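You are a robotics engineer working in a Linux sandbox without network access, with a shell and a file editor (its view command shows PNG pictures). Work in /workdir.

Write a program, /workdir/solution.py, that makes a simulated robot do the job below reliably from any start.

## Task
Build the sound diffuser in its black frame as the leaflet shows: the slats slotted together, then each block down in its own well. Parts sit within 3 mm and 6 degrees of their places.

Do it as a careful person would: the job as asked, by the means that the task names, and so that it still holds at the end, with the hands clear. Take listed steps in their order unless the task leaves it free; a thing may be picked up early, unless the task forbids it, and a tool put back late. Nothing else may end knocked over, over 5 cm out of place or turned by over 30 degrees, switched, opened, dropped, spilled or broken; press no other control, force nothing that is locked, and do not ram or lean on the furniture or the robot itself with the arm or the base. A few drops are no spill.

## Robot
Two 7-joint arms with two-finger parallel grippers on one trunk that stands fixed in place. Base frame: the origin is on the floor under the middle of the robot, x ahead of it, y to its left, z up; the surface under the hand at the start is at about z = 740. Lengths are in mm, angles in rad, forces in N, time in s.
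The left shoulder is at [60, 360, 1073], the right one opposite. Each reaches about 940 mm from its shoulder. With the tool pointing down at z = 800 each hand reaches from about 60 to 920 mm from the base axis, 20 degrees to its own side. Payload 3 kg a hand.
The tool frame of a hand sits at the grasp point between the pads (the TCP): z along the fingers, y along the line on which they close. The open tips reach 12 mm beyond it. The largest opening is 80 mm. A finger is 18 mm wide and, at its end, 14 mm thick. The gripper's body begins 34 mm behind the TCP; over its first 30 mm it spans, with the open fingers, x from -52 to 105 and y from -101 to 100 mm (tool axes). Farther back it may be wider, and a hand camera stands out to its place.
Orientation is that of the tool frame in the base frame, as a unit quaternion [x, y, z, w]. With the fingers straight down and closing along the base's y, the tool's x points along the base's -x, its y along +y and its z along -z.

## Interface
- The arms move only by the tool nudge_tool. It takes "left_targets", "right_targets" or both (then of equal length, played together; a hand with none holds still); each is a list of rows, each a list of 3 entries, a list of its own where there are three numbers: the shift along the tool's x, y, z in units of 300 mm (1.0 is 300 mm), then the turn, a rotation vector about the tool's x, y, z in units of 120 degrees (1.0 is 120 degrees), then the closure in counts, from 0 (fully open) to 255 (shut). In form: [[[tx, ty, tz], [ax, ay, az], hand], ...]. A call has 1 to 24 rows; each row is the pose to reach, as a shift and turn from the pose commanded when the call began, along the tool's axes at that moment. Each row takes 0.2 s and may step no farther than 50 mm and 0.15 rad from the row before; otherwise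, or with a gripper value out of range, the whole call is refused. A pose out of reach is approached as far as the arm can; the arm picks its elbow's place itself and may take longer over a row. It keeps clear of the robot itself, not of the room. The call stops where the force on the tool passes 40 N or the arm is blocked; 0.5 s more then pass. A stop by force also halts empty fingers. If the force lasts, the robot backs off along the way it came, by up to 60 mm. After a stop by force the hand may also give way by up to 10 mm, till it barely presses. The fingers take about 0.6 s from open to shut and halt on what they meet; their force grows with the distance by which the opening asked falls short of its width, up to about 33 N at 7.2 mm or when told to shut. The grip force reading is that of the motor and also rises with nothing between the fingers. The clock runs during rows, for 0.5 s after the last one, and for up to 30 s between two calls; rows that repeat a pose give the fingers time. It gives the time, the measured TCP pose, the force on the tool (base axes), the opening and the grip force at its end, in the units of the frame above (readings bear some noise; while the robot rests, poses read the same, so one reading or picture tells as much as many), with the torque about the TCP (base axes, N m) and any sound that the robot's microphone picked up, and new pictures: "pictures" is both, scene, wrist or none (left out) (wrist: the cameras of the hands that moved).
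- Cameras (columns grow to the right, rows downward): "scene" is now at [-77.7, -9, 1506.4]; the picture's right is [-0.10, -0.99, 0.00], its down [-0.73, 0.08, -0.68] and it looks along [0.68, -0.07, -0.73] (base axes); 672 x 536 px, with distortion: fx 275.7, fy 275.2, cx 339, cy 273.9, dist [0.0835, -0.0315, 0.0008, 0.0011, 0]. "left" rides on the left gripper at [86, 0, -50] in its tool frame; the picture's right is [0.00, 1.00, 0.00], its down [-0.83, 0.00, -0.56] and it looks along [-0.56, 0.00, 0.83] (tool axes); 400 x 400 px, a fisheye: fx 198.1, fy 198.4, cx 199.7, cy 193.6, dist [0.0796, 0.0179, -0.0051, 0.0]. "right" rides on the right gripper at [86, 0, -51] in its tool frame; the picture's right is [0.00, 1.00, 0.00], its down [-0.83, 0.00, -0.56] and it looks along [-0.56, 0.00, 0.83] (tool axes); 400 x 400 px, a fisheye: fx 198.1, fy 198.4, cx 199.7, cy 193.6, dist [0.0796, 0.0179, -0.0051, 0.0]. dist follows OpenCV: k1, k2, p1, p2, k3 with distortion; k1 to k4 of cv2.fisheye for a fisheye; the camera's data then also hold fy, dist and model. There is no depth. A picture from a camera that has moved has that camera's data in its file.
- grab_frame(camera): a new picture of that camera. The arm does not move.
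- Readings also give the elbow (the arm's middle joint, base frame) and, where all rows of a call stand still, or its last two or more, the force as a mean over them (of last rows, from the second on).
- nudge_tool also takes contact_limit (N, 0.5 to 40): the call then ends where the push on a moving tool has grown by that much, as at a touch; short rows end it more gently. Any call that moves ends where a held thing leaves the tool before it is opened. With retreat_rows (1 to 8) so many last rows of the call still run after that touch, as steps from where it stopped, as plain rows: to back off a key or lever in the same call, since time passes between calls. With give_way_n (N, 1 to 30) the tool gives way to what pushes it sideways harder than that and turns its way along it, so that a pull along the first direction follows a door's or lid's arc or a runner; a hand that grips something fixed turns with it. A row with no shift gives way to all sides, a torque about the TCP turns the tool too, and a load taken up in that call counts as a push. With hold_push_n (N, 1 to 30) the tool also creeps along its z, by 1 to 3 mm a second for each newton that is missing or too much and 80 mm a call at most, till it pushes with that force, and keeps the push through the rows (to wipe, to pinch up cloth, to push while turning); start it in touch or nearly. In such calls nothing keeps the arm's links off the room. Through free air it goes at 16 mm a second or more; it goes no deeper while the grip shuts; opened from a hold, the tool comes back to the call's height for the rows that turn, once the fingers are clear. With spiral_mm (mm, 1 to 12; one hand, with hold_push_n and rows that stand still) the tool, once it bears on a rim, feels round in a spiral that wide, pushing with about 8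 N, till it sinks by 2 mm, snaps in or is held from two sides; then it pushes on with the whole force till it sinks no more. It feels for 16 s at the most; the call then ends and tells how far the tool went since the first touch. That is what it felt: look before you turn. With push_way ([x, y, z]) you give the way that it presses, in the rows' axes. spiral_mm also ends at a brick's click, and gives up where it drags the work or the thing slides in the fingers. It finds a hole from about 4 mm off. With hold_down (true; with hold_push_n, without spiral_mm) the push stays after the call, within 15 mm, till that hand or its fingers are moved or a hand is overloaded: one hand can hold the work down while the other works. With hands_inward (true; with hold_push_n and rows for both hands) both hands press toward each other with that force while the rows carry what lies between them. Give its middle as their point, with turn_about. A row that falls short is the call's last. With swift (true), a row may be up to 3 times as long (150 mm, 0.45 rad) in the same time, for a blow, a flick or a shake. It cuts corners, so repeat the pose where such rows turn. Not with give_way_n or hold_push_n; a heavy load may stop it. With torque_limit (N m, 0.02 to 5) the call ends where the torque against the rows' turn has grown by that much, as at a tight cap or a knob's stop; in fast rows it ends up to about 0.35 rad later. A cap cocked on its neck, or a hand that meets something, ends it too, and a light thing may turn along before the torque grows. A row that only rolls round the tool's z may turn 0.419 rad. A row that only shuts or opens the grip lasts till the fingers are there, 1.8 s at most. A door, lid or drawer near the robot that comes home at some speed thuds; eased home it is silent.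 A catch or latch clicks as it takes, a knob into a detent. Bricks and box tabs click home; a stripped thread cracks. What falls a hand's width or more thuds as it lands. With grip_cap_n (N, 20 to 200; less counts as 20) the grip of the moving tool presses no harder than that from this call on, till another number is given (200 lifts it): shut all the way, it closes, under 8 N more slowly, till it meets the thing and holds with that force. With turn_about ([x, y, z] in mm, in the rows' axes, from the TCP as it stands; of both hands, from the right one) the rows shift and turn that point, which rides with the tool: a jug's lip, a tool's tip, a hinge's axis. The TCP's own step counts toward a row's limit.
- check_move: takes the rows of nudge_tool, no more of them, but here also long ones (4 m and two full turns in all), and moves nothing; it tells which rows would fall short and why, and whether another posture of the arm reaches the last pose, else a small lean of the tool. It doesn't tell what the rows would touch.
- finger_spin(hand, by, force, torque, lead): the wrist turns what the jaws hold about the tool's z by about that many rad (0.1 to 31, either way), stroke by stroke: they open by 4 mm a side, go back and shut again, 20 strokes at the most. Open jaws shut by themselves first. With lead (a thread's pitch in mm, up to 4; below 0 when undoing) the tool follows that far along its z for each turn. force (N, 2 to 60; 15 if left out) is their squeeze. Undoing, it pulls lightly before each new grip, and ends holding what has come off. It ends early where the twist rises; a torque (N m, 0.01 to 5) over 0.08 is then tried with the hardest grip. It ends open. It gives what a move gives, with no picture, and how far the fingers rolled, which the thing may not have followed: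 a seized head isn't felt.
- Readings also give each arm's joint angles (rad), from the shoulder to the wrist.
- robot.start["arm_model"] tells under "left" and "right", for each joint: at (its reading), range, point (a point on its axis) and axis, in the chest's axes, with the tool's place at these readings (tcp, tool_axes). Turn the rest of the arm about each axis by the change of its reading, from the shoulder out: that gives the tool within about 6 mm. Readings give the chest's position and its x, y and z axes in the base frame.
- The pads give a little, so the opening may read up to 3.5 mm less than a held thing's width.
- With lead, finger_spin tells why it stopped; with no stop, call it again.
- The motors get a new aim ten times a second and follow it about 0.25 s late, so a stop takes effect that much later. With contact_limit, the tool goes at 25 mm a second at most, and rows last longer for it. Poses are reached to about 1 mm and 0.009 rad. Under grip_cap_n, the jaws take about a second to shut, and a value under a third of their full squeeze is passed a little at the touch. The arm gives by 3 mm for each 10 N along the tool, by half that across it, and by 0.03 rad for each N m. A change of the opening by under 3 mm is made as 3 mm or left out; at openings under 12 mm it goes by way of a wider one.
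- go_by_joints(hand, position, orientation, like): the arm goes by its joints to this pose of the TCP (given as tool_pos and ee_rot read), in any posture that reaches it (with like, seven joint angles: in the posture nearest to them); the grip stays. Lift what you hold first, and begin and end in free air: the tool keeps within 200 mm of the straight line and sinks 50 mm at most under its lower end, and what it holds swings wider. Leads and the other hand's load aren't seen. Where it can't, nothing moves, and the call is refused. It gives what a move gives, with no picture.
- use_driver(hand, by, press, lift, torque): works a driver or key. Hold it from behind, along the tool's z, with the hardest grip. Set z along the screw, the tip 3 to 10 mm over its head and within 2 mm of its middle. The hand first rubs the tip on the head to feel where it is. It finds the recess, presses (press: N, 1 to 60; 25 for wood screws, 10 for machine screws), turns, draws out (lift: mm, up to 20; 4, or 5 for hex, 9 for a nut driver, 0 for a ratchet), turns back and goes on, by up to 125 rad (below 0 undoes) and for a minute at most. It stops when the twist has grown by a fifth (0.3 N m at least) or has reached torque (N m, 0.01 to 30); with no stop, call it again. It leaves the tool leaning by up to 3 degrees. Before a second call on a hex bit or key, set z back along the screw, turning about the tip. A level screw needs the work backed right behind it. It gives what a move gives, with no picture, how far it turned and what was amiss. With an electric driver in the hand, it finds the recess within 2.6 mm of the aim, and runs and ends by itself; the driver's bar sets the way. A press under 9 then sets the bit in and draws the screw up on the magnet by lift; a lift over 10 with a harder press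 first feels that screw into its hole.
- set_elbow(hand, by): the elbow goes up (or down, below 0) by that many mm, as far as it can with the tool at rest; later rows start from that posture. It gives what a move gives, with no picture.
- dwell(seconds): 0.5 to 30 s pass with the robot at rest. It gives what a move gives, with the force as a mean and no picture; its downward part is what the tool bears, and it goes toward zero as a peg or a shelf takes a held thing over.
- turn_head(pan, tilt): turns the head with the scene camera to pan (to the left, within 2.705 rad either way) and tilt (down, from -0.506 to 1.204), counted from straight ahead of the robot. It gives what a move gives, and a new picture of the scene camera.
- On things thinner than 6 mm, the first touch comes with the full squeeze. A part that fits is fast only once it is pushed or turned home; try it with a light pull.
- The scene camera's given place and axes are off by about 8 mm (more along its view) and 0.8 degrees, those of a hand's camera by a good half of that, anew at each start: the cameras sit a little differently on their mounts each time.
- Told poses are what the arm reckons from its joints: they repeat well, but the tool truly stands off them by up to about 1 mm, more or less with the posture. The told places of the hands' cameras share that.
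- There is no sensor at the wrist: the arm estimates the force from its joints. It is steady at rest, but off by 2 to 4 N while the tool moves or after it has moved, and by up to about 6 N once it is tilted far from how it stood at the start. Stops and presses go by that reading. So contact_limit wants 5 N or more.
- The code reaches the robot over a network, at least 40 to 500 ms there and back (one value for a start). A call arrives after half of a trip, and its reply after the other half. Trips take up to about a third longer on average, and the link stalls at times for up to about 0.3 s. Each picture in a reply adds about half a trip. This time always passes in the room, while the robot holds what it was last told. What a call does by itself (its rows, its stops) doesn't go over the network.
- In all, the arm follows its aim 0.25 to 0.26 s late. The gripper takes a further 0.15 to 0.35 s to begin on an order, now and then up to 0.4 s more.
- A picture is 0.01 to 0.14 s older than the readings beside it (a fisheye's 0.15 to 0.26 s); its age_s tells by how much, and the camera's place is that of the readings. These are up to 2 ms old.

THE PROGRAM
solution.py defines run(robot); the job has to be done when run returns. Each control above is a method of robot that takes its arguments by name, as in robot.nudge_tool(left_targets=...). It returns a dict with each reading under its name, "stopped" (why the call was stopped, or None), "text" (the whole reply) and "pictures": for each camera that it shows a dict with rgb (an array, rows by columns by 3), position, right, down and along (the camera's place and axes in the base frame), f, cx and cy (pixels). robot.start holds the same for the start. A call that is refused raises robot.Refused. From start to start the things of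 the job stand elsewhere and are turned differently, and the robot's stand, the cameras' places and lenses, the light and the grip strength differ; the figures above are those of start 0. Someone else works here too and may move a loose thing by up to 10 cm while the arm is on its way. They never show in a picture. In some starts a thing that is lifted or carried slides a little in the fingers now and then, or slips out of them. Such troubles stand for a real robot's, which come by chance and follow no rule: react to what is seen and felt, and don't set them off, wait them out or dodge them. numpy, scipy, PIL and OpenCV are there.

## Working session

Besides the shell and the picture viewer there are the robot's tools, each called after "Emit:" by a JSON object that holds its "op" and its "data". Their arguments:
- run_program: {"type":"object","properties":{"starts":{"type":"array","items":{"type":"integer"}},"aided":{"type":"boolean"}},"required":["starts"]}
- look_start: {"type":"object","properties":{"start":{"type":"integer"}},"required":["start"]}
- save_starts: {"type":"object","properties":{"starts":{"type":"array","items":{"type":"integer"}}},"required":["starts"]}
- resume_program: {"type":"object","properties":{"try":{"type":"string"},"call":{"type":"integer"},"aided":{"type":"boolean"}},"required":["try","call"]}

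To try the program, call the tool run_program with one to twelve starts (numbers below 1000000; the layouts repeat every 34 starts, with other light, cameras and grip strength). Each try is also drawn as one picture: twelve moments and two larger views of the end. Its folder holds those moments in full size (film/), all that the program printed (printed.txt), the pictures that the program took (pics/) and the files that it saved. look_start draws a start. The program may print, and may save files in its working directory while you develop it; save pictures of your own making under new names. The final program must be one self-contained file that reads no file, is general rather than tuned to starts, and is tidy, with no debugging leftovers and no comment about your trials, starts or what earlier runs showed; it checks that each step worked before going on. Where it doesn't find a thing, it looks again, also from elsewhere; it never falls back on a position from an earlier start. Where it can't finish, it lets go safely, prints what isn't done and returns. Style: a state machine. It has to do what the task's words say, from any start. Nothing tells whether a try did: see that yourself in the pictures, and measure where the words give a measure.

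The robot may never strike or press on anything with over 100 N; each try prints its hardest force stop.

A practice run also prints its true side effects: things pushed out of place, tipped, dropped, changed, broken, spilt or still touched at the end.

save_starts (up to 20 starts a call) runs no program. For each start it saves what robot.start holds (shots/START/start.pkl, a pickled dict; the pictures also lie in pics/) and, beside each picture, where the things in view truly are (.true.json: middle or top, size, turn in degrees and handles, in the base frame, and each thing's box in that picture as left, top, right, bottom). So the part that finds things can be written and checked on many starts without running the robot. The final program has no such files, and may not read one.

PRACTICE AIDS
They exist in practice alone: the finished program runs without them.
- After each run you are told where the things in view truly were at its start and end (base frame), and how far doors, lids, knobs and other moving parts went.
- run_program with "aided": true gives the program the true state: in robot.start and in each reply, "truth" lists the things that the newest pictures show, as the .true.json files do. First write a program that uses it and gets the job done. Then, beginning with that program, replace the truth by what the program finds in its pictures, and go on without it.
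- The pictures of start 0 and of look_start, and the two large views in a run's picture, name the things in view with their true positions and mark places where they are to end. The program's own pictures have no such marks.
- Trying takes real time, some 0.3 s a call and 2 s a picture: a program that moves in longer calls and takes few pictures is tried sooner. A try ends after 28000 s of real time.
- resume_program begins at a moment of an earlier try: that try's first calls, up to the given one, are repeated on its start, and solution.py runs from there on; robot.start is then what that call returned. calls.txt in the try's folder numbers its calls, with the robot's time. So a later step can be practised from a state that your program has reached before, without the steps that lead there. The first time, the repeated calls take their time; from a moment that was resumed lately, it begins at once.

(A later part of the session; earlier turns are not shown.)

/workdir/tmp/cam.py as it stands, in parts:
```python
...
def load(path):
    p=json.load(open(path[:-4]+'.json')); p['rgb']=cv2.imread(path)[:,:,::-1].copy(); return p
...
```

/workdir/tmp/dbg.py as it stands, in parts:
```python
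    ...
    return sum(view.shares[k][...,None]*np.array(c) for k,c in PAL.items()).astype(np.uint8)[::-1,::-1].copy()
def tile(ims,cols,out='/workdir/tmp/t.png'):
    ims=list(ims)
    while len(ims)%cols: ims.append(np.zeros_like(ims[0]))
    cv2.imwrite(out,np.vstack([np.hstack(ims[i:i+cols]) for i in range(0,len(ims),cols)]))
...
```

```bash
cd /workdir && cat src/d_bench.py
```

```text
# ---------------------------------------------------------------------------------------------
# What is known of the table
# ---------------------------------------------------------------------------------------------

class Bench:
    """The frame with its seats, the leaflet behind it, and the parts that are still loose."""
    FRAME_SEEN, PART_SEEN = 0.45, 0.4           # the least marks at which a fit counts
    NUDGED = (4, 4, 1, 0.003, 0.003, 0.05)      # how far a loose part may be from where it is thought

    def __init__(self):
        self.frame = self.leaflet = None
        self.seats, self.loose = make_seats(), []
        self.holders = []                       # the lugs between which the slats stand at first
        self.views, self.guesses = [], []       # of the last survey

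    @property
    def seated(self):
        return [seat.part for seat in self.seats if seat.part]

    @property
    def bodies(self):
        return [body for body in (self.frame, self.leaflet) if body] + self.seated + self.loose

    @property
    def open_seats(self):
        return [seat for seat in self.seats if not seat.part]

    @property
    def missing(self):
        return Counter(seat.kind for seat in self.open_seats) - Counter(part.kind for part in self.loose)

    def ceiling(self, held=None):
        """The height above which nothing is in the way."""
        tops = [part.corners[:, 2].max() for part in self.seated + self.loose if part is not held]
        return max([TABLE + TRAY + SHAPES["brown block"].size[2]] + tops) + 20

    def set_frame(self, pose):
        self.frame = self.frame or Body("frame", pose)
        self.frame.pose = pose
        for seat in self.seats:
            if seat.part:
                seat.part.pose = pose @ seat.pose

    def track_frame(self, views, play=3.0, reaches=(5, 3, 2)):
        """Fit the frame with all that sits in it, then with the slats alone. Gives the support."""
        def spreads(mm):
            return [mm, mm, mm / 4, 0.002, 0.002, mm / 300]

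        before = level(self.frame.pose, TABLE)
        self.set_frame(before)
        found = support(adjust(views, [self.frame] + self.seated, self.bodies, spreads(play), reaches))
        if found > self.FRAME_SEEN:
            slats = [part for part in self.seated if part.is_slat]
            adjust(views, [self.frame] + slats, self.bodies, spreads(1.0), (2, 2))
        self.set_frame(self.frame.pose if found > self.FRAME_SEEN else before)
        return found

    def find_frame(self, views):
        """Seek the frame anywhere in the views. Its yellow tab tells the way round."""
        best, best_pose = self.FRAME_SEEN, self.frame and self.frame.pose
        plan = Plan(views, views[0].tool[:2, 3], 400, TABLE + RIM)
        for _, x, y, yaw in plan.rectangles("black", *SHAPES["frame"].size[1::-1], count=4):
            ways = [shift(x, y, TABLE) @ turn(z=yaw + side * np.pi / 2) for side in (-1, 1)]
            tab = [(across, along, RIM) for across in (-78, -74, -70) for along in (-15, 0, 15)]
            self.set_frame(max(ways, key=lambda way: 0.02 * way[0, 0] + np.mean(
                [sample(view.shares["yellow"], view.project(carry(way, tab))) for view in views])))
            found = self.track_frame(views, play=20.0, reaches=(8, 5, 3, 2))
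            if found > best:
                best, best_pose = found, self.frame.pose
        if best_pose is not None:
            self.set_frame(level(best_pose, TABLE))
        return best > self.FRAME_SEEN

    def locate_frame(self, views):
        """Find the frame where it was, or else anywhere."""
        views = nearest(views, self.frame)
        return self.track_frame(views) > self.FRAME_SEEN or self.find_frame(views)

    def calibrate(self, views):
        """Find how the views' camera sits on its mount, from what it shows of the frame."""
        camera, roughly, results = views[0].camera, level(self.frame.pose, TABLE), []
        outline = Body("outline", roughly)

        def place(x):
            camera.mount = mount @ step(x[:6])
            outline.pose = pose @ step([*x[6:8], 0, 0, 0, x[8]])
            self.set_frame(outline.pose)

        for offset in itertools.product((0, 5, -5), (0, 5, -5), (0, 10, -10, 20, -20)):
            mount, pose = shift(*offset), roughly
            # The bare outline comes first, as its edges cannot be mixed up, and the small tilt last.
            for body, across, tilt, reaches in ((outline, 0.3, 1e-4, (24, 16, 10)), (outline, 1, 5e-4, (8, 5, 4)),
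                                                (self.frame, 3, 0.007, (3, 3, 2, 2))):
                spreads = [across, across, 7, tilt, tilt, tilt, 15, 15, 0.03]
                found = support(fit(views, [body], [], place, spreads, reaches))
                mount, pose = camera.mount, self.frame.pose
            results.append((found, mount, pose))
            if found > 0.84:
                break
        found, mount, pose = max(results, key=lambda result: result[0])
        place(np.zeros(9))
        return found > 0.72

    def find_leaflet(self, views):
        """The leaflet leans back behind the frame. Its foot is where the table turns white."""
        x, y = np.meshgrid(np.arange(110.0, 420, 3), np.arange(-330.0, 331, 6), indexing="ij")
        points = carry(self.frame.pose, np.stack([x, y, np.zeros_like(x)], -1))
        white = np.mean([sample(view.shares["white"], view.project(points)) for view in views], 0) > 0.4
        rows = np.flatnonzero(white.sum(1) > 25)
        if len(rows):
            middle = y[0, white[rows[0]:rows[0] + 6].any(0)]
            foot = shift(x[rows[0], 0], (middle.min() + middle.max()) / 2)
            self.leaflet = Body("leaflet", self.frame.pose @ foot @ turn(y=28 * DEGREE))

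    # -- parts --

    def examine(self, views, part, spreads, reaches=(5, 3, 2)):
        """Fit a part to the views that show it best. Gives a mark of how well they bear it out."""
        views = nearest(views, part)
        matches = adjust(views, [part], self.bodies, spreads, reaches)
        edges = min(support(matches), crosswise_support(matches) if part.is_slat else 1)
        return edges * min(coverage(views, part, self.bodies)[0] / 0.6, 1)

    def has_gone(self, views, part):
        """Do the views plainly show something else where the part was?"""
        coloured, seen = coverage(views, part, self.bodies)
        return seen > 0.3 and coloured < 0.25

    def seat_error(self, seat, part):
        """How far the part's farthest corner is from its place."""
        corners = carry(self.frame.pose @ seat.pose, part.shape.corners)
        return min(np.linalg.norm(carry(pose, part.shape.corners) - corners, axis=1).max()
                   for pose in part.equal_poses())

    def find_grip(self, views, part, grip, again):
        """How the held part lies in the fingers: it may have slid down or swung between them.

        Low over its seat a part is half hidden. So a grip that is measured again changes only
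        if the picture plainly speaks for that.
        """
        tool, best = views[0].tool, (0.35, grip)
        if again:
            part.pose = tool @ inverse(grip)
            found = support(adjust(views, [part], self.bodies, [0.5] * 3 + [0.004] * 3, (3, 2, 2), tool))
            best = found + 0.09, inverse(part.pose) @ tool
        for slide, swing in ((0, 0), (6, 0), (0, 0.15), (0, -0.15), (6, 0.3), (6, -0.3)):
            part.pose = shift(z=-slide) @ tool @ turn(y=swing) @ inverse(grip)
            spreads = [3, 1, 3, 0.005, 0.04, 0.005]
            found = support(adjust(views, [part], self.bodies, spreads, (10, 6, 3, 2, 2), tool))
            if found > best[0]:
                best = found + 0.03, inverse(part.pose) @ tool
            if best[0] > 0.72:
                break
        part.pose = tool @ inverse(best[1])
        return best[1]

    def sits(self, seat, part):
        """A well leaves no room for more than a fit's own error: a part that has caught stands far higher."""
        return part.kind == seat.kind and self.seat_error(seat, part) < 6

    def confirm(self, views, seat):
        """Do the views show the seat's part in its place? If not, the seat counts as open again."""
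        part, mark = seat.part, self.examine(views, seat.part, [1, 1, 2, 0.01, 0.01, 0.01])
        if mark > 0.3 and self.sits(seat, part):
            self.occupy(seat, part)
        else:
            seat.part = None
        return seat.part is not None

    def occupy(self, seat, part):
        seat.part, part.pose = part, self.frame.pose @ seat.pose
        self.loose = [other for other in self.loose if other is not part]

    def _guesses(self, kind, anyhow):
        """Where parts of this kind may be: upright on the table, or anyhow and on anything."""
        middle, guesses = self.frame.pose[:2, 3], []
        places = [(middle + (-20, side * 300), 400, (0, TRAY)) for side in (-1, 1)]
        if anyhow:
            places += [(middle + (0, side * 300), 250, floors) for side in (-1, 1) for floors in ((10,), (RIM,))]
            places += [(middle, 220, floors) for floors in ((FLOOR,), (RIM,), (46,), (63,), (83,), (103,))]
        for (centre, radius, floors), rest in itertools.product(places, [UPRIGHT] + [lying(kind)] * anyhow):
            length, width, height = extent(kind, rest)
            plan = Plan(self.views, centre, radius, TABLE + np.mean(floors) + height)
            found = plan.rectangles(SHAPES[kind].colour, length, width, self.missing[kind] + 3)
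            flips = (0, np.pi) if kind.endswith("slat") and anyhow else (0,)        # the slots' side
            guesses += [Body(kind, shift(x, y, TABLE + floor + height / 2) @ turn(z=yaw) @ rest @ turn(x=flip))
                        for _, x, y, yaw in found for floor in floors for flip in flips]
        if anyhow:
            guesses += [Body(kind, self.frame.pose @ seat.pose) for seat in self.open_seats if seat.kind == kind]
        return guesses

    def _settle(self, part, may_lean):
        """Fit and mark a guess: as level, or, if that is plainly better, as leaning or a slot farther on."""
        def try_freely(pose, reach):
            rival = Body(part.kind, pose)
            reaches = [r for r in (16, 11, 7, 5, 3, 2, 2) if r <= reach]
            mark = self.examine(self.views, rival, np.multiply(reach / 7, [6, 6, 6, 0.15, 0.15, 0.1]), reaches) - 0.05
            if part.is_slat and rival.pose[2, 3] < TABLE + 5.5:         # too low to lean on anything
                rival.pose = rival.pose @ turn(x=-lean(rival.pose))
            if mark > part.mark:
                part.pose, part.mark = rival.pose, mark

        guess = part.pose
        self.examine(self.views, part, [5, 5, 0.1, 0.001, 0.001, 0.1], (5, 3))
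        part.mark = self.examine(self.views, part, [2, 2, 1, 0.002, 0.002, 0.02], (2, 2))
        if not may_lean or part.mark > 0.75:
            return
        try_freely(guess, 7)
        if part.is_slat:
            for pose in [part.pose @ shift(along) for along in (-PITCH, PITCH) if 0.45 < part.mark < 0.75]:
                try_freely(pose, 7)
        elif part.mark < 0.65 and self._is_new(part) and coverage(self.views, part, self.bodies)[0] > 0.5:
            for x, y in ((0.6, 0), (-0.6, 0), (0, 0.6), (0, -0.6)):
                try_freely(shift(z=8) @ guess @ turn(x, y), 16)

    def _is_new(self, part):
        """Is such a part missing, is there room for it, and is it more than a known one's outline?"""
        eye = nearest(self.views, part)[0].pose[:3, 3]
        beyond = 2 * carry(part.pose, part.shape.corners / 2) - eye
        known = [(inverse(other.pose), other.shape.hull) for other in self.seated + self.loose
                 if other.shape.colour == part.shape.colour]
        overlap = -gaps(part.solids, np.concatenate([other.solids for other in self.bodies])).min()
        return (self.missing[part.kind] > 0 and overlap < (3 if part.is_slat else 7)
                and not any(crosses(carry(back, eye), carry(back, beyond), hull, 2.0).all() for back, hull in known))

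    def _accept(self, guesses, least, may_lean):
        """Take over the guesses whose mark is high enough, the best first. Gives the others."""
        guesses = [part for part in guesses if self.missing[part.kind]]
        for part in guesses:
            self._settle(part, may_lean)
        # A long slat has a head start, since a stretch of it passes for a short one.
        for part in sorted(guesses, key=lambda part: -part.mark - 0.1 * (part.kind == "long slat")):
            if part.mark > least and self._is_new(part):
                self.loose.append(part)
        for seat, part in itertools.product(self.open_seats, self.loose):
            if self.sits(seat, part):
                self.occupy(seat, part)
        return [part for part in guesses if part.mark > 0.3 and self._is_new(part)]

    def find_parts(self, anyhow):
        """Keep the parts that are still there, and seek the others, tall ones first as they hide others.

        Only parts that plainly stand upright are taken over. The rest remain guesses, led by the
        known parts that show badly.
        """
        faint = [part for part in self.loose if self.examine(self.views, part, self.NUDGED) < 0.55]
        self.loose = [part for part in self.loose if part not in faint]
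        kinds = sorted(self.missing, key=lambda kind: (-SHAPES[kind].size[2], -SHAPES[kind].size[0]))
        guesses = {kind: self._guesses(kind, anyhow) for kind in kinds}
        for least, kind in itertools.product([1] if anyhow else [0.75, 0.68, 0.62], kinds):
            guesses[kind] = self._accept(guesses[kind], least, anyhow)
        self.guesses = [part for part in faint if self._is_new(part) and not self.has_gone(self.views, part)]
        self.guesses += sorted((part for kind in kinds for part in guesses[kind]), key=lambda part: -part.mark)

    def judge_guess(self):
        """Decide on the first guess and its rivals at the same spot, now that there are close views."""
        first = self.guesses[0]
        rivals = [part for part in self.guesses if part.shape.colour == first.shape.colour
                  and np.linalg.norm((part.pose - first.pose)[:2, 3]) < (25 if part.kind == first.kind else 60)]
        self._accept(rivals, 0.58, may_lean=True)
        self.guesses = [part for part in self.guesses if part not in rivals and self._is_new(part)]

    def free_spots(self, part, rest):
        """Poses on the bare table with room for the part and a hand, the best first and well apart."""
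        length, width, height = extent(part.kind, rest)
        plan = Plan(self.views, self.frame.pose[:2, 3] - (200, 0), 620, TABLE)
        wood, window = plan.share("wood"), (int(90 / plan.CELL), int((length + 60) / plan.CELL))
        others = np.concatenate([body.solids for body in self.bodies if body is not part])
        spots, chosen = [], []
        for yaw in (0,) if length == width else (0, np.pi / 2):
            bare = cv2.blur(wood, window[::-1] if yaw else window, borderType=cv2.BORDER_CONSTANT)
            for row, column in itertools.product(range(0, len(bare), 25), repeat=2):
                x, y = plan.middle + (np.array([row, column]) - plan.half) * plan.CELL
                if bare[row, column] > 0.85 and 370 < x < self.frame.pose[0, 3] + 100:
                    pose = shift(x, y, TABLE + height / 2) @ turn(z=yaw) @ rest
                    room = gaps(solids(pose, part.shape.hull), others).min()
                    if room > 40:
                        spots.append((min(room, 130) - 0.1 * distance(pose, part.pose)
                                      - 0.1 * distance(pose, self.frame.pose), pose))
        for _, pose in sorted(spots, key=lambda spot: -spot[0]):
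            if all(distance(pose, other) + 100 * angle(pose, other) > 70 for other in chosen):
                chosen.append(pose)
        return chosen
```

```bash
cd /workdir && ls runs/027_start92 | head -30; ls runs/027_start92/pics | tail -30; sed -n '/#392/,$p' runs/027_start92/log.txt | cut -c1-220 | head -120
```

```text
calls.pkl
calls.txt
film
film.png
log.txt
pics
printed.txt
snaps.pkl
solution.py
589_right.json
589_right.png
590_right.json
590_right.png
591_right.json
591_right.png
592_right.json
592_right.png
593_right.json
593_right.png
594_right.json
594_right.png
595_right.json
595_right.png
596_right.json
596_right.png
597_right.json
597_right.png
601_left.json
601_left.png
602_left.json
602_left.png
603_left.json
603_left.png
604_left.json
604_left.png
605_left.json
605_left.png
606_left.json
606_left.png
#392 t912 CHECK
   frame 0.81 [611.8 -39.5 738.2][-0.1  0.1 -0.6]
   examine green block 0.85 moved [ 0.2  0.3 -0.6][-0.2 -0.   0.1]
#392 t912 PLAN
   joints right [-31.9, -325.0, 1384.1]
== left brown block, row 1, column 3 from [389.1  59.8 791.5][-0.1 -0.2  0.2] to [656.9 -39.9 808.6][-0.1  0.1 -0.6] grip [ 0.   0.  42.5][  0.  -0. 180.] cost 0.4 open 58 slant 0
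#395 t918 APPROACH
   examine brown block 0.85 moved [-0.9  0.  -1.4][ 0.1 -0.   0. ]
#398 t926 GRASP
   touch 7 free short of end [-0.9 -0.7  0.3] F [0.2, -2.1, 0.6] T [0.14, 0.13, -0.03]
   width 38.2
#401 t931 CARRY
   DROPPED on purpose at [589.4, -15.0, 963.7]
!!! TROUBLE the part has slipped from the fingers
#404 t938 RECOVER
   joints left [-58.0, 488.9, 1348.7]
#408 t947 SURVEY
   joints right [-32.2, -324.1, 1383.9]
   frame 0.63 [611.9 -39.4 738.7][-0.1  0.1 -0.7]
   parts 
      brown block [789.7 174.4 795.6][-0.1 -0.  -3.3] 0.74 
      brown block [791.5 333.6 795.5][ 0.  -0.   2.6] 0.78 
      missing {'brown block': 1}
   cpu 12
#418 t972 LOOK_CLOSER
   joints left [-57.9, 485.0, 1350.8]
   guess brown block [652.2 -40.1 800.9][  13.1   76.9 -169.6] 0.79 of 3
   judged 0.86 ['brown block [652.1 -40.1 800.8][  13.    76.9 -169.7] 0.86'] missing {}
#422 t996 LOOK_CLOSER
#422 t996 PLAN
   joints right [-33.1, -324.1, 1384.0]
   cpu 577
== left brown block, row 2, column 2 from [791.5 333.6 795.5][ 0.  -0.   2.6] to [612.5   5.7 809.2][-0.1  0.1 -0.7] grip [ 0.   0.  42.5][  0.  -0. 180.] cost 0.5 open 58 slant 0
#425 t1031 APPROACH
   examine brown block 0.68 moved [-2.6  0.9 -0.9][ 0.1  0.  -2.3]
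#427 t1037 GRASP
   touch 7 free short of end [ 0.  -1.1  0.6] F [-0.7, 0.1, 0.8] T [0.05, -0.03, -0.01]
   width 38.2
#430 t1042 CARRY
   grip 0.61 part moved in tool [-0.5  0.3  1. ][0.3 1.2 0. ]
   frame 0.78 [612.6 -39.5 738.6][ 0.  -0.  -0.5]
#432 t1047 ALIGN
   touch 8 free short of end [-1.  -0.3  1. ] F [1.5, -0.7, 1.0] T [0.02, 0.33, -0.18]
   grip 0.54 part moved in tool [-0.1  0.2 -0.1][ 0. -0.  0.]
   frame 0.65 [611.9 -40.3 738.5][-0.   0.1 -0.6]
#435 t1053 INSERT
   touch 8 free short of end [-0.6 -0.3  0.7] F [0.2, 0.2, 0.4] T [-0.04, 0.0, -0.12]
   touch 22 free short of end [-0.1 -0.2  4.3] F [-1.2, 2.5, 6.2] T [-0.03, 0.0, -0.07]
   end at [-0.4 -0.3 -0.1][-0.1  0.2 -0.3] tries 0
#439 t1059 RELEASE
#441 t1062 CHECK
   frame 0.67 [612.3 -39.5 738.4][-0.  -0.  -0.7]
   examine brown block 0.83 moved [-0.8 -0.8 -0.5][ 0.1 -0.7 -0.1]
#441 t1062 PLAN
   check left hand would fall short: row 7, 8 (row 7: joint 1 at its end (1 is at the shoulder); short by 24.0 mm and 0.0 rad; another posture of the arm reaches the last pose)
   check left hand would fall short: row 6, 7 (row 6: joint 1 at its end (1 is at the shoulder); short by 20.0 mm and 0.087 rad; another posture of the arm reaches the last pose)
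   check left hand would fall short: row 6, 7 (row 6: joint 1 at its end (1 is at the shoulder); short by 24.0 mm and 0.105 rad; another posture of the arm reaches the last pose)
   check left hand would fall short: row 7, 8 (row 7: joint 1 at its end (1 is at the shoulder); short by 25.0 mm and 0.0 rad; another posture of the arm reaches the last pose)
   check left hand would fall short: row 4, 5 (row 4: joint 1 at its end (1 is at the shoulder); short by 25.0 mm and 0.0 rad; another posture of the arm reaches the last pose)
   check left hand would fall short: row 5, 6 (row 5: joint 1 at its end (1 is at the shoulder); short by 25.0 mm and 0.0 rad; another posture of the arm reaches the last pose)
   cpu 706
== left aside brown block from [789.7 174.4 795.6][-0.1 -0.  -3.3] to [473.1 261.3 792.5][0. 0. 0.] grip [ 0.   0.  42.5][ 0. -0.  0.] cost 0.5 open 58 slant 0
#448 t1062 APPROACH
   examine brown block 0.93 moved [ 1.4  0.6 -1.8][-0.  -0.1  3. ]
#450 t1129 GRASP
   touch 7 free short of end [-0.1 -0.4  0.4] F [-0.5, 1.4, 0.3] T [-0.29, 0.01, -0.12]
   width 38.2
#453 t1134 CARRY
   grip 0.72 part moved in tool [-0.3  0.3 -0.4][-0.2 -0.2  0. ]
#455 t1139 SET_DOWN
   touch 8 free short of end [-0.4 -0.1  0.1] F [-0.3, 0.5, 0.4] T [-0.01, 0.03, -0.17]
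   touch 6 STOP short of end [-0.2 -0.1  0.6] F [-0.5, 0.7, 1.2] T [-0.1, -0.05, -0.1]
#458 t1150 RELEASE
#460 t1153 CHECK
   examine brown block 0.93 moved [-0.2  0.1 -2.4][-0.  -0.1  0.3]
#460 t1153 PLAN
   cpu 535
== left brown block, row 3, column 4 from [473.  261.4 790.1][-0.  -0.1  0.3] to [566.8 -83.9 808.9][-0.  -0.  -0.7] grip [ 0.   0.  42.5][  0.  -0. 180.] cost 0.3 open 58 slant 0
#461 t1153 APPROACH
   examine brown block 0.91 moved [-2.6 -0.5 -0.6][ 0.1 -0.   0.1]
#463 t1190 GRASP
   touch 7 free short of end [-0.7 -0.1 -0. ] F [-1.2, 1.4, 1.9] T [-0.16, -0.12, -0.13]
   width 38.2
#466 t1196 CARRY
   grip 0.72 part moved in tool [1.1 1.1 3.1][ 0.2 -1.5  0. ]
   frame 0.68 [612.9 -39.7 739.1][-0.  -0.  -0.6]
#468 t1202 ALIGN
   touch 8 free short of end [ 0.1 -0.   0.2] F [0.5, 0.6, 1.0] T [-0.11, -0.06, -0.09]
   grip 0.48 part moved in tool [ 0.1 -0.1 -0.1][0.1 0.  0. ]
   frame 0.6 [613.5 -40.2 738.3][ 0.1 -0.  -0.7]
#471 t1208 INSERT
   touch 8 free short of end [ 0.5 -0.4  3. ] F [-1.2, 1.2, 7.1] T [0.04, -0.26, -0.1]
   touch 22 free short of end [ 0.3 -0.7 10.4] F [-5.3, 3.8, 21.2] T [0.13, 0.02, 0.04]
   end at [ 0.4 -0.9  5.9][ 0.1 -0.4  0.1] tries 0
#475 t1214 BACK_OUT
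#476 t1216 CARRY
   grip 0.52 part moved in tool [-1.8 -0.5 -0.5][-0.1  3.  -0. ]
   frame 0.71 [613.4 -39.6 738.8][-0.  -0.  -0.7]
#478 t1218 ALIGN
   touch 8 free short of end [-0.2 -0.   0.1] F [1.2, -0.2, 1.3] T [0.07, 0.03, -0.17]
   grip 0.65 part moved in tool [-1.   0.1  7.5][ 0.1  1.4 -0. ]
   frame 0.63 [613.1 -40.3 738.7][ 0.1 -0.  -0.7]
#481 t1225 INSERT
   touch 8 free short of end [ 0.2 -0.3 -0.4] F [-0.6, 0.3, 0.0] T [0.01, -0.07, -0.15]
   touch 22 free short of end [1.1 0.2 4.5] F [-1.1, 2.0, 7.6] T [-0.02, -0.11, -0.18]
   end at [ 1.5  0.2 -0.2][-0.1 -0.3  0.1] tries 1
#485 t1231 RELEASE
#487 t1234 CHECK
   frame 0.66 [613.3 -40.1 738.6][ 0.  -0.  -0.7]
   examine brown block 0.12 moved [ 0.  -0.5  0.4][ 0.1 -0.  -0. ]
!!! TROUBLE the brown block does not sit right
#487 t1234 RECOVER
   joints left [-58.1, 485.0, 1351.0]
#490 t1241 SURVEY
   joints right [-32.0, -321.9, 1384.0]
   frame 0.71 [612.1 -39.4 738.4][-0.1 -0.  -0.6]
   parts 
      brown block [653.2 -39.5 800.2][  13.    76.9 -169.4] 0.79 
      missing {'brown block': 1}
   cpu 15
```

```bash
cd /workdir && sed -n '/#490/,$p' runs/027_start92/log.txt | cut -c1-220 | head -120; ls runs/027_start92/pics | awk -F_ '$1>=415 && $1<=500' | grep png; ls runs/027_start92/film
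```

```text
#490 t1241 SURVEY
   joints right [-32.0, -321.9, 1384.0]
   frame 0.71 [612.1 -39.4 738.4][-0.1 -0.  -0.6]
   parts 
      brown block [653.2 -39.5 800.2][  13.    76.9 -169.4] 0.79 
      missing {'brown block': 1}
   cpu 15
#500 t1266 LOOK_CLOSER
#500 t1266 SURVEY
   joints left [-57.0, 486.0, 1349.9]
   frame 0.6 [612.3 -39.4 738.5][-0.1 -0.  -0.7]
   parts 
      brown block [653.  -40.1 800.8][  12.9   76.9 -170. ] 0.79 
      missing {'brown block': 1}
   cpu 20
#514 t1322 LOOK_CLOSER
#514 t1322 PLAN
!!! TROUBLE no way is seen to place a brown block
   cpu 646
#514 t1322 RECOVER
#515 t1354 SURVEY
   joints left [-58.1, 486.1, 1350.1]
   frame 0.7 [612.5 -39.5 739.7][ 0.  -0.  -0.6]
   parts 
      brown block [652.6 -40.6 801.6][  12.8   76.9 -170.2] 0.82 
      missing {'brown block': 1}
   cpu 17
#523 t1370 LOOK_CLOSER
   guess brown block [ 506.2 -116.8  827.3][18.4  7.3 17.5] 0.4 of 5
   judged 0.12 [] missing {'brown block': 1}
#525 t1393 LOOK_CLOSER
   guess brown block [ 482.8 -146.8  855.9][-44.6  48.9 -38. ] 0.38 of 2
   judged 0.02 [] missing {'brown block': 1}
#527 t1401 LOOK_CLOSER
   guess brown block [ 446.1 -155.6  865.6][ 150.4   43.7 -173.5] 0.34 of 1
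   judged 0.01 [] missing {'brown block': 1}
#529 t1409 LOOK_CLOSER
#529 t1409 SURVEY
   joints right [-32.2, -324.9, 1384.1]
   frame 0.64 [612.8 -40.4 738.1][-0.  -0.  -0.7]
   parts 
      brown block [653.  -41.2 801.3][  12.7   76.9 -169.9] 0.79 
      missing {'brown block': 1}
   cpu 22
#543 t1449 LOOK_CLOSER
#543 t1449 PLAN
!!! TROUBLE no way is seen to place a brown block
   cpu 636
#543 t1449 RECOVER
   joints left [-58.8, 486.1, 1349.9]
#545 t1482 FINISH
420_right.png
423_right.png
429_right.png
431_right.png
436_right.png
439_right.png
446_right.png
452_left.png
464_right.png
465_right.png
467_right.png
468_right.png
469_right.png
472_left.png
473_left.png
474_left.png
477_right.png
478_right.png
484_left.png
489_left.png
492_left.png
498_left.png
00_0s.png
01_41s.png
02_106s.png
03_152s.png
04_217s.png
05_342s.png
06_476s.png
07_733s.png
08_858s.png
09_1029s.png
10_1284s.png
11_1482s.png
```

View /workdir/runs/027_start92/film.png

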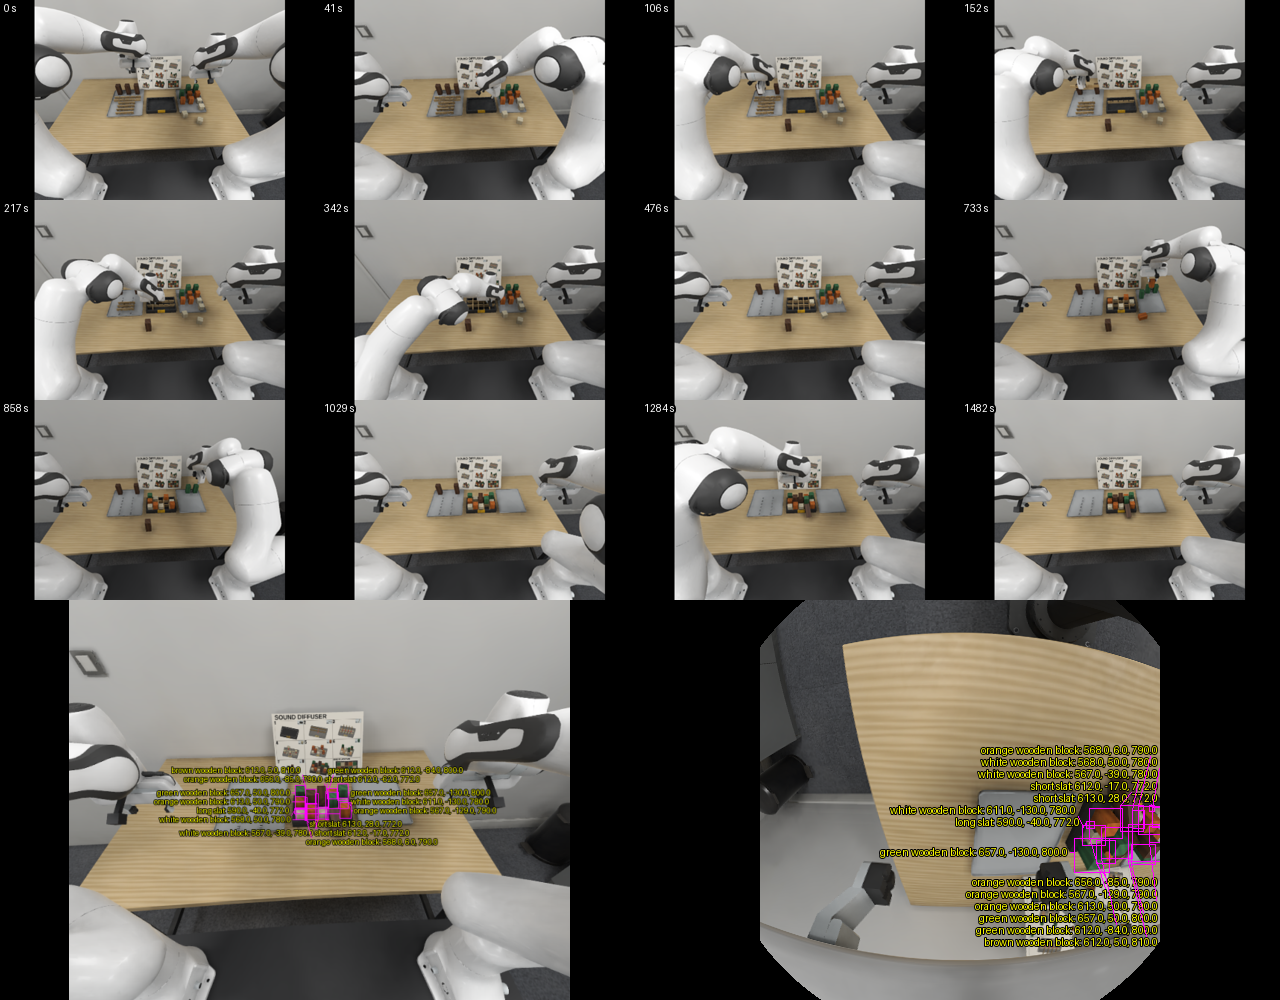

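```bash
cd /workdir && cat tmp/calls.py | head -40; python3 tmp/calls.py 027_start92 460 500 | cut -c1-200; ls runs/027_start92/pics | grep png | tail -70 | tr '\n' ' '
```

```text
# calls.py run first last : short text of calls (1-based)
import sys,pickle,glob,numpy as np,re
np.set_printoptions(suppress=True,precision=1,linewidth=200)
d=glob.glob('runs/'+sys.argv[1])[0]; st,C=pickle.load(open(d+'/calls.pkl','rb'))
for i in range(int(sys.argv[2]),int(sys.argv[3])+1):
    n,k,o=C[i-1]; h='left' if 'left_targets' in k or k.get('hand')=='left' else 'right'; r=k.get(h+'_targets')
    a=f"{len(r)} rows to {np.array(r[-1][0])*300}{np.array(r[-1][1])*120} g{r[-1][2]} lim{k.get('contact_limit')}" if r else ''
    if isinstance(o,str) or n=='check_move': print(i,n,h,a,o if isinstance(o,str) else o['text'][:400]); continue
    print(i,n,h,a,'->',o[h+'_tool_pos'],'F',o[h+'_contact_force'],'T',o[h+'_torque'],'w',o[h+'_gripper_width'],'J',np.array(o[h+'_joint angles']).round(2).tolist(),'|',o['stopped'],'|',' '.join(l for l in o['text'].split('\n') if not re.match(r'(left|right)_|time_s|chest|head',l))[:260])
460 nudge_tool left 6 rows to [  0.2  -0.2 -61.5][0. 0. 0.] g101 limNone -> [472.9, 261.0, 893.7] F [-0.9, 0.7, -0.2] T [-0.16, -0.1, -0.26] w 48.2 J [1.72, -0.55, -1.57, 2.59, -0.86, 0.75, 0.84] | No
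461 check_move left 8 rows to [ -93.6 -344.9   42.8][ -0.2   0.2 180.8] g101 limNone every row is in reach
462 nudge_tool left 22 rows to [-0.   0.4  0.1][ -0.3   0.2 158.2] g70 limNone -> [472.4, 261.2, 893.2] F [0.1, 0.3, 1.0] T [0.0, -0.07, -0.24] w 58.2 J [1.73, -1.03, -1.56, 2.54, -1.24, 1.14, -1.71] 
463 nudge_tool left 6 rows to [ 0. -0.  0.][-0.1 -0.  21.6] g70 limNone -> [472.5, 261.1, 893.5] F [-0.4, 0.8, -0.9] T [-0.01, -0.16, -0.29] w 58.2 J [1.73, -1.08, -1.56, 2.54, -1.26, 1.18, -2.06] | N
464 nudge_tool left 1 rows to [-2.6  0.6 -0. ][ 0.1  0.  -0.1] g70 limNone -> [470.4, 260.6, 893.6] F [0.3, 0.9, -0.5] T [-0.05, 0.0, -0.29] w 58.2 J [1.73, -1.08, -1.55, 2.54, -1.26, 1.18, -2.06] | N
465 nudge_tool left 3 rows to [-0.1  0.  61.5][0. 0. 0.] g70 lim7 -> [469.6, 260.8, 832.0] F [-1.2, 1.4, 1.9] T [-0.16, -0.12, -0.13] w 58.2 J [1.82, -1.08, -1.75, 2.53, -1.41, 1.07, -2.01] | None | l
466 nudge_tool left 2 rows to [0. 0. 0.][0. 0. 0.] g255 limNone -> [469.5, 260.4, 832.0] F [0.0, 0.9, 0.9] T [-0.07, 0.0, -0.11] w 38.2 J [1.82, -1.09, -1.74, 2.53, -1.42, 1.09, -2.0] | None | left jo
467 nudge_tool left 6 rows to [   0.3   -0.1 -144.4][ 0. -0.  0.] g255 limNone -> [469.2, 260.2, 976.7] F [0.1, 0.2, 0.0] T [0.09, 0.05, -0.23] w 38.2 J [1.65, -1.08, -1.31, 2.51, -1.08, 1.32, -2.12] 
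468 nudge_tool left 12 rows to [ 94.4 345.3  -0.1][-0.1 -0.1  1.1] g255 limNone -> [566.7, -84.2, 976.6] F [0.8, 0.2, -0.6] T [0.0, 0.12, -0.17] w 38.2 J [1.19, 0.54, -0.56, 1.65, 0.32, 1.04, -2.62] |
469 nudge_tool left 1 rows to [-0.6 -0.8 -0. ][-0.2  1.5 -0.1] g255 limNone -> [566.7, -83.7, 977.4] F [0.2, 1.0, -0.9] T [-0.16, 0.03, -0.28] w 38.2 J [1.2, 0.52, -0.56, 1.68, 0.31, 1.01, -2.61] | No
470 nudge_tool left 2 rows to [-2.3 -0.4 87.3][0. 0. 0.] g255 lim8 -> [566.2, -83.2, 889.4] F [0.5, 0.6, 1.0] T [-0.11, -0.06, -0.09] w 38.2 J [1.17, 0.65, -0.51, 1.72, 0.38, 0.86, -2.66] | None | lef
471 nudge_tool left 4 rows to [0. 0. 0.][0. 0. 0.] g255 limNone -> [566.2, -83.2, 889.6] F [0.5, 0.4, 1.0] T [-0.11, -0.06, -0.09] w 38.2 J [1.17, 0.65, -0.51, 1.72, 0.38, 0.86, -2.66] | None | left j
472 nudge_tool left 1 rows to [0.4 0.8 2.9][ 0.  -0.   0.1] g255 limNone -> [567.2, -84.4, 886.5] F [0.4, 1.5, 0.8] T [-0.25, -0.08, -0.15] w 38.2 J [1.16, 0.66, -0.51, 1.71, 0.39, 0.85, -2.66] | None
473 nudge_tool left 6 rows to [-0.3 -0.1 12. ][-0.  0.  0.] g255 lim8 -> [567.1, -84.3, 877.2] F [-1.2, 1.2, 7.1] T [0.04, -0.26, -0.1] w 38.2 J [1.16, 0.67, -0.5, 1.72, 0.39, 0.83, -2.66] | None | le
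474 nudge_tool left 9 rows to [-0.7 -0.1 25. ][ 0. -0. -0.] g255 lim22 -> [566.9, -84.6, 859.6] F [-5.3, 3.8, 21.2] T [0.13, 0.02, 0.04] w 38.2 J [1.14, 0.7, -0.48, 1.72, 0.39, 0.79, -2.66] | None | l
475 nudge_tool left 1 rows to [  0.6   0.7 -10.3][-0.   0.4 -0.1] g255 limNone -> [566.7, -84.9, 860.1] F [-0.5, 1.2, 2.8] T [-0.1, 0.07, -0.14] w 38.2 J [1.14, 0.69, -0.48, 1.72, 0.39, 0.79, -2.66] |
476 nudge_tool left 4 rows to [  1.1   0.1 -33. ][ 0. -0. -0.] g255 limNone -> [566.8, -84.4, 892.8] F [-1.1, -0.2, -0.7] T [0.09, -0.05, -0.34] w 38.2 J [1.17, 0.64, -0.51, 1.72, 0.38, 0.85, -2.65] |
477 nudge_tool left 4 rows to [  3.    0.3 -87. ][ 0. -0. -0.] g255 limNone -> [567.3, -84.8, 979.6] F [-0.7, -0.2, 0.1] T [0.01, -0.11, -0.14] w 38.2 J [1.21, 0.52, -0.57, 1.68, 0.3, 1.01, -2.61] | N
478 nudge_tool left 4 rows to [-0.4 -0.7  0.1][ 0.  -0.4  0.1] g255 limNone -> [566.5, -83.7, 979.3] F [0.7, -0.7, -0.6] T [0.05, 0.07, -0.14] w 38.2 J [1.2, 0.52, -0.57, 1.67, 0.3, 1.01, -2.62] | Non
479 nudge_tool left 1 rows to [ 1.7 -0.4  0. ][-0.  -3.1  0. ] g255 limNone -> [568.1, -83.9, 979.6] F [0.0, 1.0, 0.8] T [-0.08, 0.17, -0.23] w 38.2 J [1.17, 0.54, -0.55, 1.63, 0.34, 1.08, -2.64] | No
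480 nudge_tool left 3 rows to [ 2.5 -0.4 91.2][0. 0. 0.] g255 lim8 -> [568.1, -83.5, 888.5] F [1.2, -0.2, 1.3] T [0.07, 0.03, -0.17] w 38.2 J [1.14, 0.67, -0.5, 1.67, 0.4, 0.92, -2.68] | None | left j
481 nudge_tool left 4 rows to [0. 0. 0.][0. 0. 0.] g255 limNone -> [568.1, -83.5, 888.6] F [1.3, -0.2, 1.3] T [0.08, 0.03, -0.17] w 38.2 J [1.14, 0.67, -0.5, 1.67, 0.4, 0.92, -2.68] | None | left join
482 nudge_tool left 1 rows to [ 1.   1.  -5.2][ 0.1 -1.4 -0. ] g255 limNone -> [569.8, -84.4, 893.7] F [1.0, -0.5, -0.2] T [0.1, 0.06, -0.09] w 38.2 J [1.12, 0.67, -0.49, 1.64, 0.41, 0.97, -2.68] | No
483 nudge_tool left 6 rows to [ 0.6 -0.1 12. ][0. 0. 0.] g255 lim8 -> [569.7, -84.7, 881.2] F [-0.6, 0.3, 0.0] T [0.01, -0.07, -0.15] w 38.2 J [1.12, 0.69, -0.48, 1.64, 0.42, 0.95, -2.68] | None | lef
484 nudge_tool left 9 rows to [ 1.3 -0.1 25. ][-0. -0. -0.] g255 lim22 -> [570.6, -84.2, 861.1] F [-1.1, 2.0, 7.6] T [-0.02, -0.11, -0.18] w 38.2 J [1.1, 0.72, -0.46, 1.65, 0.42, 0.91, -2.69] | None |
485 nudge_tool left 1 rows to [ 0.9 -0.2 -4.6][-0.1  0.3 -0.1] g255 limNone -> [570.7, -84.2, 861.4] F [-0.2, 1.0, 1.7] T [-0.09, -0.07, -0.19] w 38.2 J [1.1, 0.72, -0.46, 1.65, 0.42, 0.91, -2.69] | N
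486 nudge_tool left 2 rows to [0. 0. 0.][0. 0. 0.] g99 limNone -> [570.8, -84.2, 861.4] F [0.0, 1.0, 1.1] T [-0.07, -0.08, -0.19] w 49.2 J [1.1, 0.72, -0.46, 1.65, 0.42, 0.91, -2.69] | None | left joi
487 nudge_tool left 5 rows to [ -1.5   0.1 -33.3][0. 0. 0.] g99 limNone -> [571.2, -84.5, 894.0] F [0.0, 0.2, -0.1] T [-0.03, -0.05, -0.27] w 49.2 J [1.12, 0.67, -0.5, 1.64, 0.41, 0.96, -2.68] | None 
488 nudge_tool left 22 rows to [-159.8 -459.4 -105.3][  -4.     1.  -158.9] g99 limNone -> [420.6, 377.5, 1004.5] F [1.0, 0.1, 0.7] T [0.02, 0.14, -0.27] w 49.2 J [0.67, -0.65, -0.74, 2.73, -0.5, 0.98
489 nudge_tool left 3 rows to [ 42.1  50.8 -15.5][ -0.1   0.4 -21.6] g99 limNone -> [400.4, 440.2, 1020.7] F [-0.8, -1.2, 1.9] T [0.17, -0.22, -0.25] w 49.2 J [0.49, -0.72, -0.72, 2.73, -0.52, 1.07, 0
490 go_by_joints left  -> [400.4, 439.9, 1019.7] F [-0.2, -0.4, 2.4] T [0.13, -0.06, -0.2] w 49.2 J [0.49, -0.72, -0.72, 2.73, -0.52, 1.06, 0.18] | None | 
491 nudge_tool right 14 rows to [-180.6  356.8  108.1][-0.3 -0.  -0.1] g0 limNone -> [581.2, -83.7, 910.8] F [-1.6, 0.2, 0.5] T [-0.12, -0.19, 0.17] w 80.0 J [0.05, 0.37, 0.45, 2.06, -0.22, 0.76, 0.64
492 nudge_tool right 16 rows to [10.   9.8  0.2][  0.1   0.  -90. ] g0 limNone -> [571.1, -73.8, 910.9] F [-1.4, -0.4, -0.2] T [0.12, -0.09, 0.06] w 80.0 J [-0.18, 0.43, 0.72, 2.07, -0.39, 0.78, -0.8]
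493 nudge_tool right 16 rows to [225.6 157.9 -80. ][ 0.  0. 90.] g0 limNone -> [413.5, -299.5, 990.6] F [-1.5, -1.1, -0.6] T [0.0, -0.19, -0.07] w 80.0 J [-0.38, -0.55, 0.58, 2.76, 0.38, 0.89, -0.12] 
494 nudge_tool right 8 rows to [-179.9  -80.2    0. ][ 0.1 -0.   0. ] g0 limNone -> [593.5, -380.2, 989.6] F [-0.9, -0.7, 1.5] T [0.05, 0.07, 0.27] w 80.0 J [-0.6, 0.07, 0.57, 2.22, -0.05, 0.86, -0.0]
495 nudge_tool right 7 rows to [-109.9   90.    -0.1][-0. -0.  0.] g0 limNone -> [703.1, -289.6, 989.9] F [-0.7, 0.0, -0.4] T [-0.05, -0.06, 0.04] w 80.0 J [-0.42, 0.44, 0.61, 1.77, -0.29, 1.02, 0.29]
496 nudge_tool right 8 rows to [ 303.2 -150.   -29.9][-0. -0.  0.] g0 limNone -> [399.9, -439.9, 1019.7] F [-1.5, 1.0, 1.2] T [-0.18, -0.1, 0.24] w 80.0 J [-0.61, -0.6, 0.38, 2.75, 0.26, 0.97, -0.44] 
497 go_by_joints right  -> [399.6, -440.2, 1020.1] F [-0.3, -0.9, -2.0] T [0.18, 0.0, 0.14] w 80.0 J [-0.32, -0.56, 0.09, 2.76, 0.06, 0.95, -0.28] | None | 
498 nudge_tool left 9 rows to [ -14.2 -219.9   29.7][-0.  -0.  -0.3] g0 limNone -> [413.6, 220.2, 990.3] F [0.8, -1.4, 0.9] T [0.14, 0.12, -0.23] w 80.0 J [0.84, -0.44, -0.48, 2.7, -0.26, 0.85, 0.58] 
499 nudge_tool left 8 rows to [-180.    79.7    0.1][ 0.  -0.   0.1] g0 limNone -> [593.8, 301.4, 989.9] F [0.6, 0.3, 1.3] T [-0.07, 0.09, -0.16] w 80.0 J [0.79, 0.08, -0.69, 2.21, 0.07, 0.87, 0.06] |
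500 nudge_tool left 7 rows to [-109.8  -90.5   -0. ][ 0.  -0.   0.1] g0 limNone -> [703.8, 210.4, 990.2] F [0.2, 0.4, 0.2] T [-0.07, 0.06, -0.34] w 80.0 J [0.75, 0.49, -0.61, 1.7, 0.32, 1.05, 0.04] | 
439_right.png 446_right.png 452_left.png 464_right.png 465_right.png 467_right.png 468_right.png 469_right.png 472_left.png 473_left.png 474_left.png 477_right.png 478_right.png 484_left.png 489_left.png 492_left.png 498_left.png 508_left.png 513_left.png 519_left.png 522_left.png 527_left.png 530_left.png 538_left.png 541_left.png 547_left.png 551_right.png 552_right.png 553_right.png 554_right.png 555_right.png 558_left.png 559_left.png 560_left.png 561_left.png 563_left.png 564_left.png 565_left.png 566_left.png 567_left.png 570_right.png 571_right.png 572_right.png 573_right.png 574_right.png 575_right.png 578_left.png 579_left.png 580_left.png 583_right.png 584_right.png 585_right.png 586_right.png 587_right.png 588_right.png 589_right.png 590_right.png 591_right.png 592_right.png 593_right.png 594_right.png 595_right.png 596_right.png 597_right.png 601_left.png 602_left.png 603_left.png 604_left.png 605_left.png 606_left.png 
```

```bash
cd /workdir && cat > tmp/pic.py <<'EOF'
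# pic.py RUN CALL... : pictures of calls side by side -> tmp/t.png
import sys,pickle,glob,numpy as np,cv2,os
d=glob.glob('runs/'+sys.argv[1])[0]; st,C=pickle.load(open(d+'/calls.pkl','rb'))
ims=[]
for i in map(int,sys.argv[2:]):
    n,k,o=C[i-1]
    for name,p in o.get('pictures',{}).items():
        im=cv2.resize(np.asarray(p['rgb'])[...,::-1].astype(np.uint8),(640,640),interpolation=cv2.INTER_CUBIC).copy()
        cv2.putText(im,f'{i} {name}',(5,20),0,0.7,(0,255,255),2); ims.append(im)
while len(ims)%3: ims.append(np.zeros_like(ims[0]))
if os.path.exists('tmp/t.png'): os.remove('tmp/t.png')
cv2.imwrite('tmp/t.png',np.vstack([np.hstack(ims[i:i+3]) for i in range(0,len(ims),3)]))
EOF
python3 tmp/pic.py 027_start92 468 471 478 481 487 491
```

```text
Traceback (most recent call last):
  File "/workdir/tmp/pic.py", line 8, in <module>
    im=cv2.resize(np.asarray(p['rgb'])[...,::-1].astype(np.uint8),(640,640),interpolation=cv2.INTER_CUBIC).copy()
                             ~^^^^^^^
KeyError: 'rgb'
```

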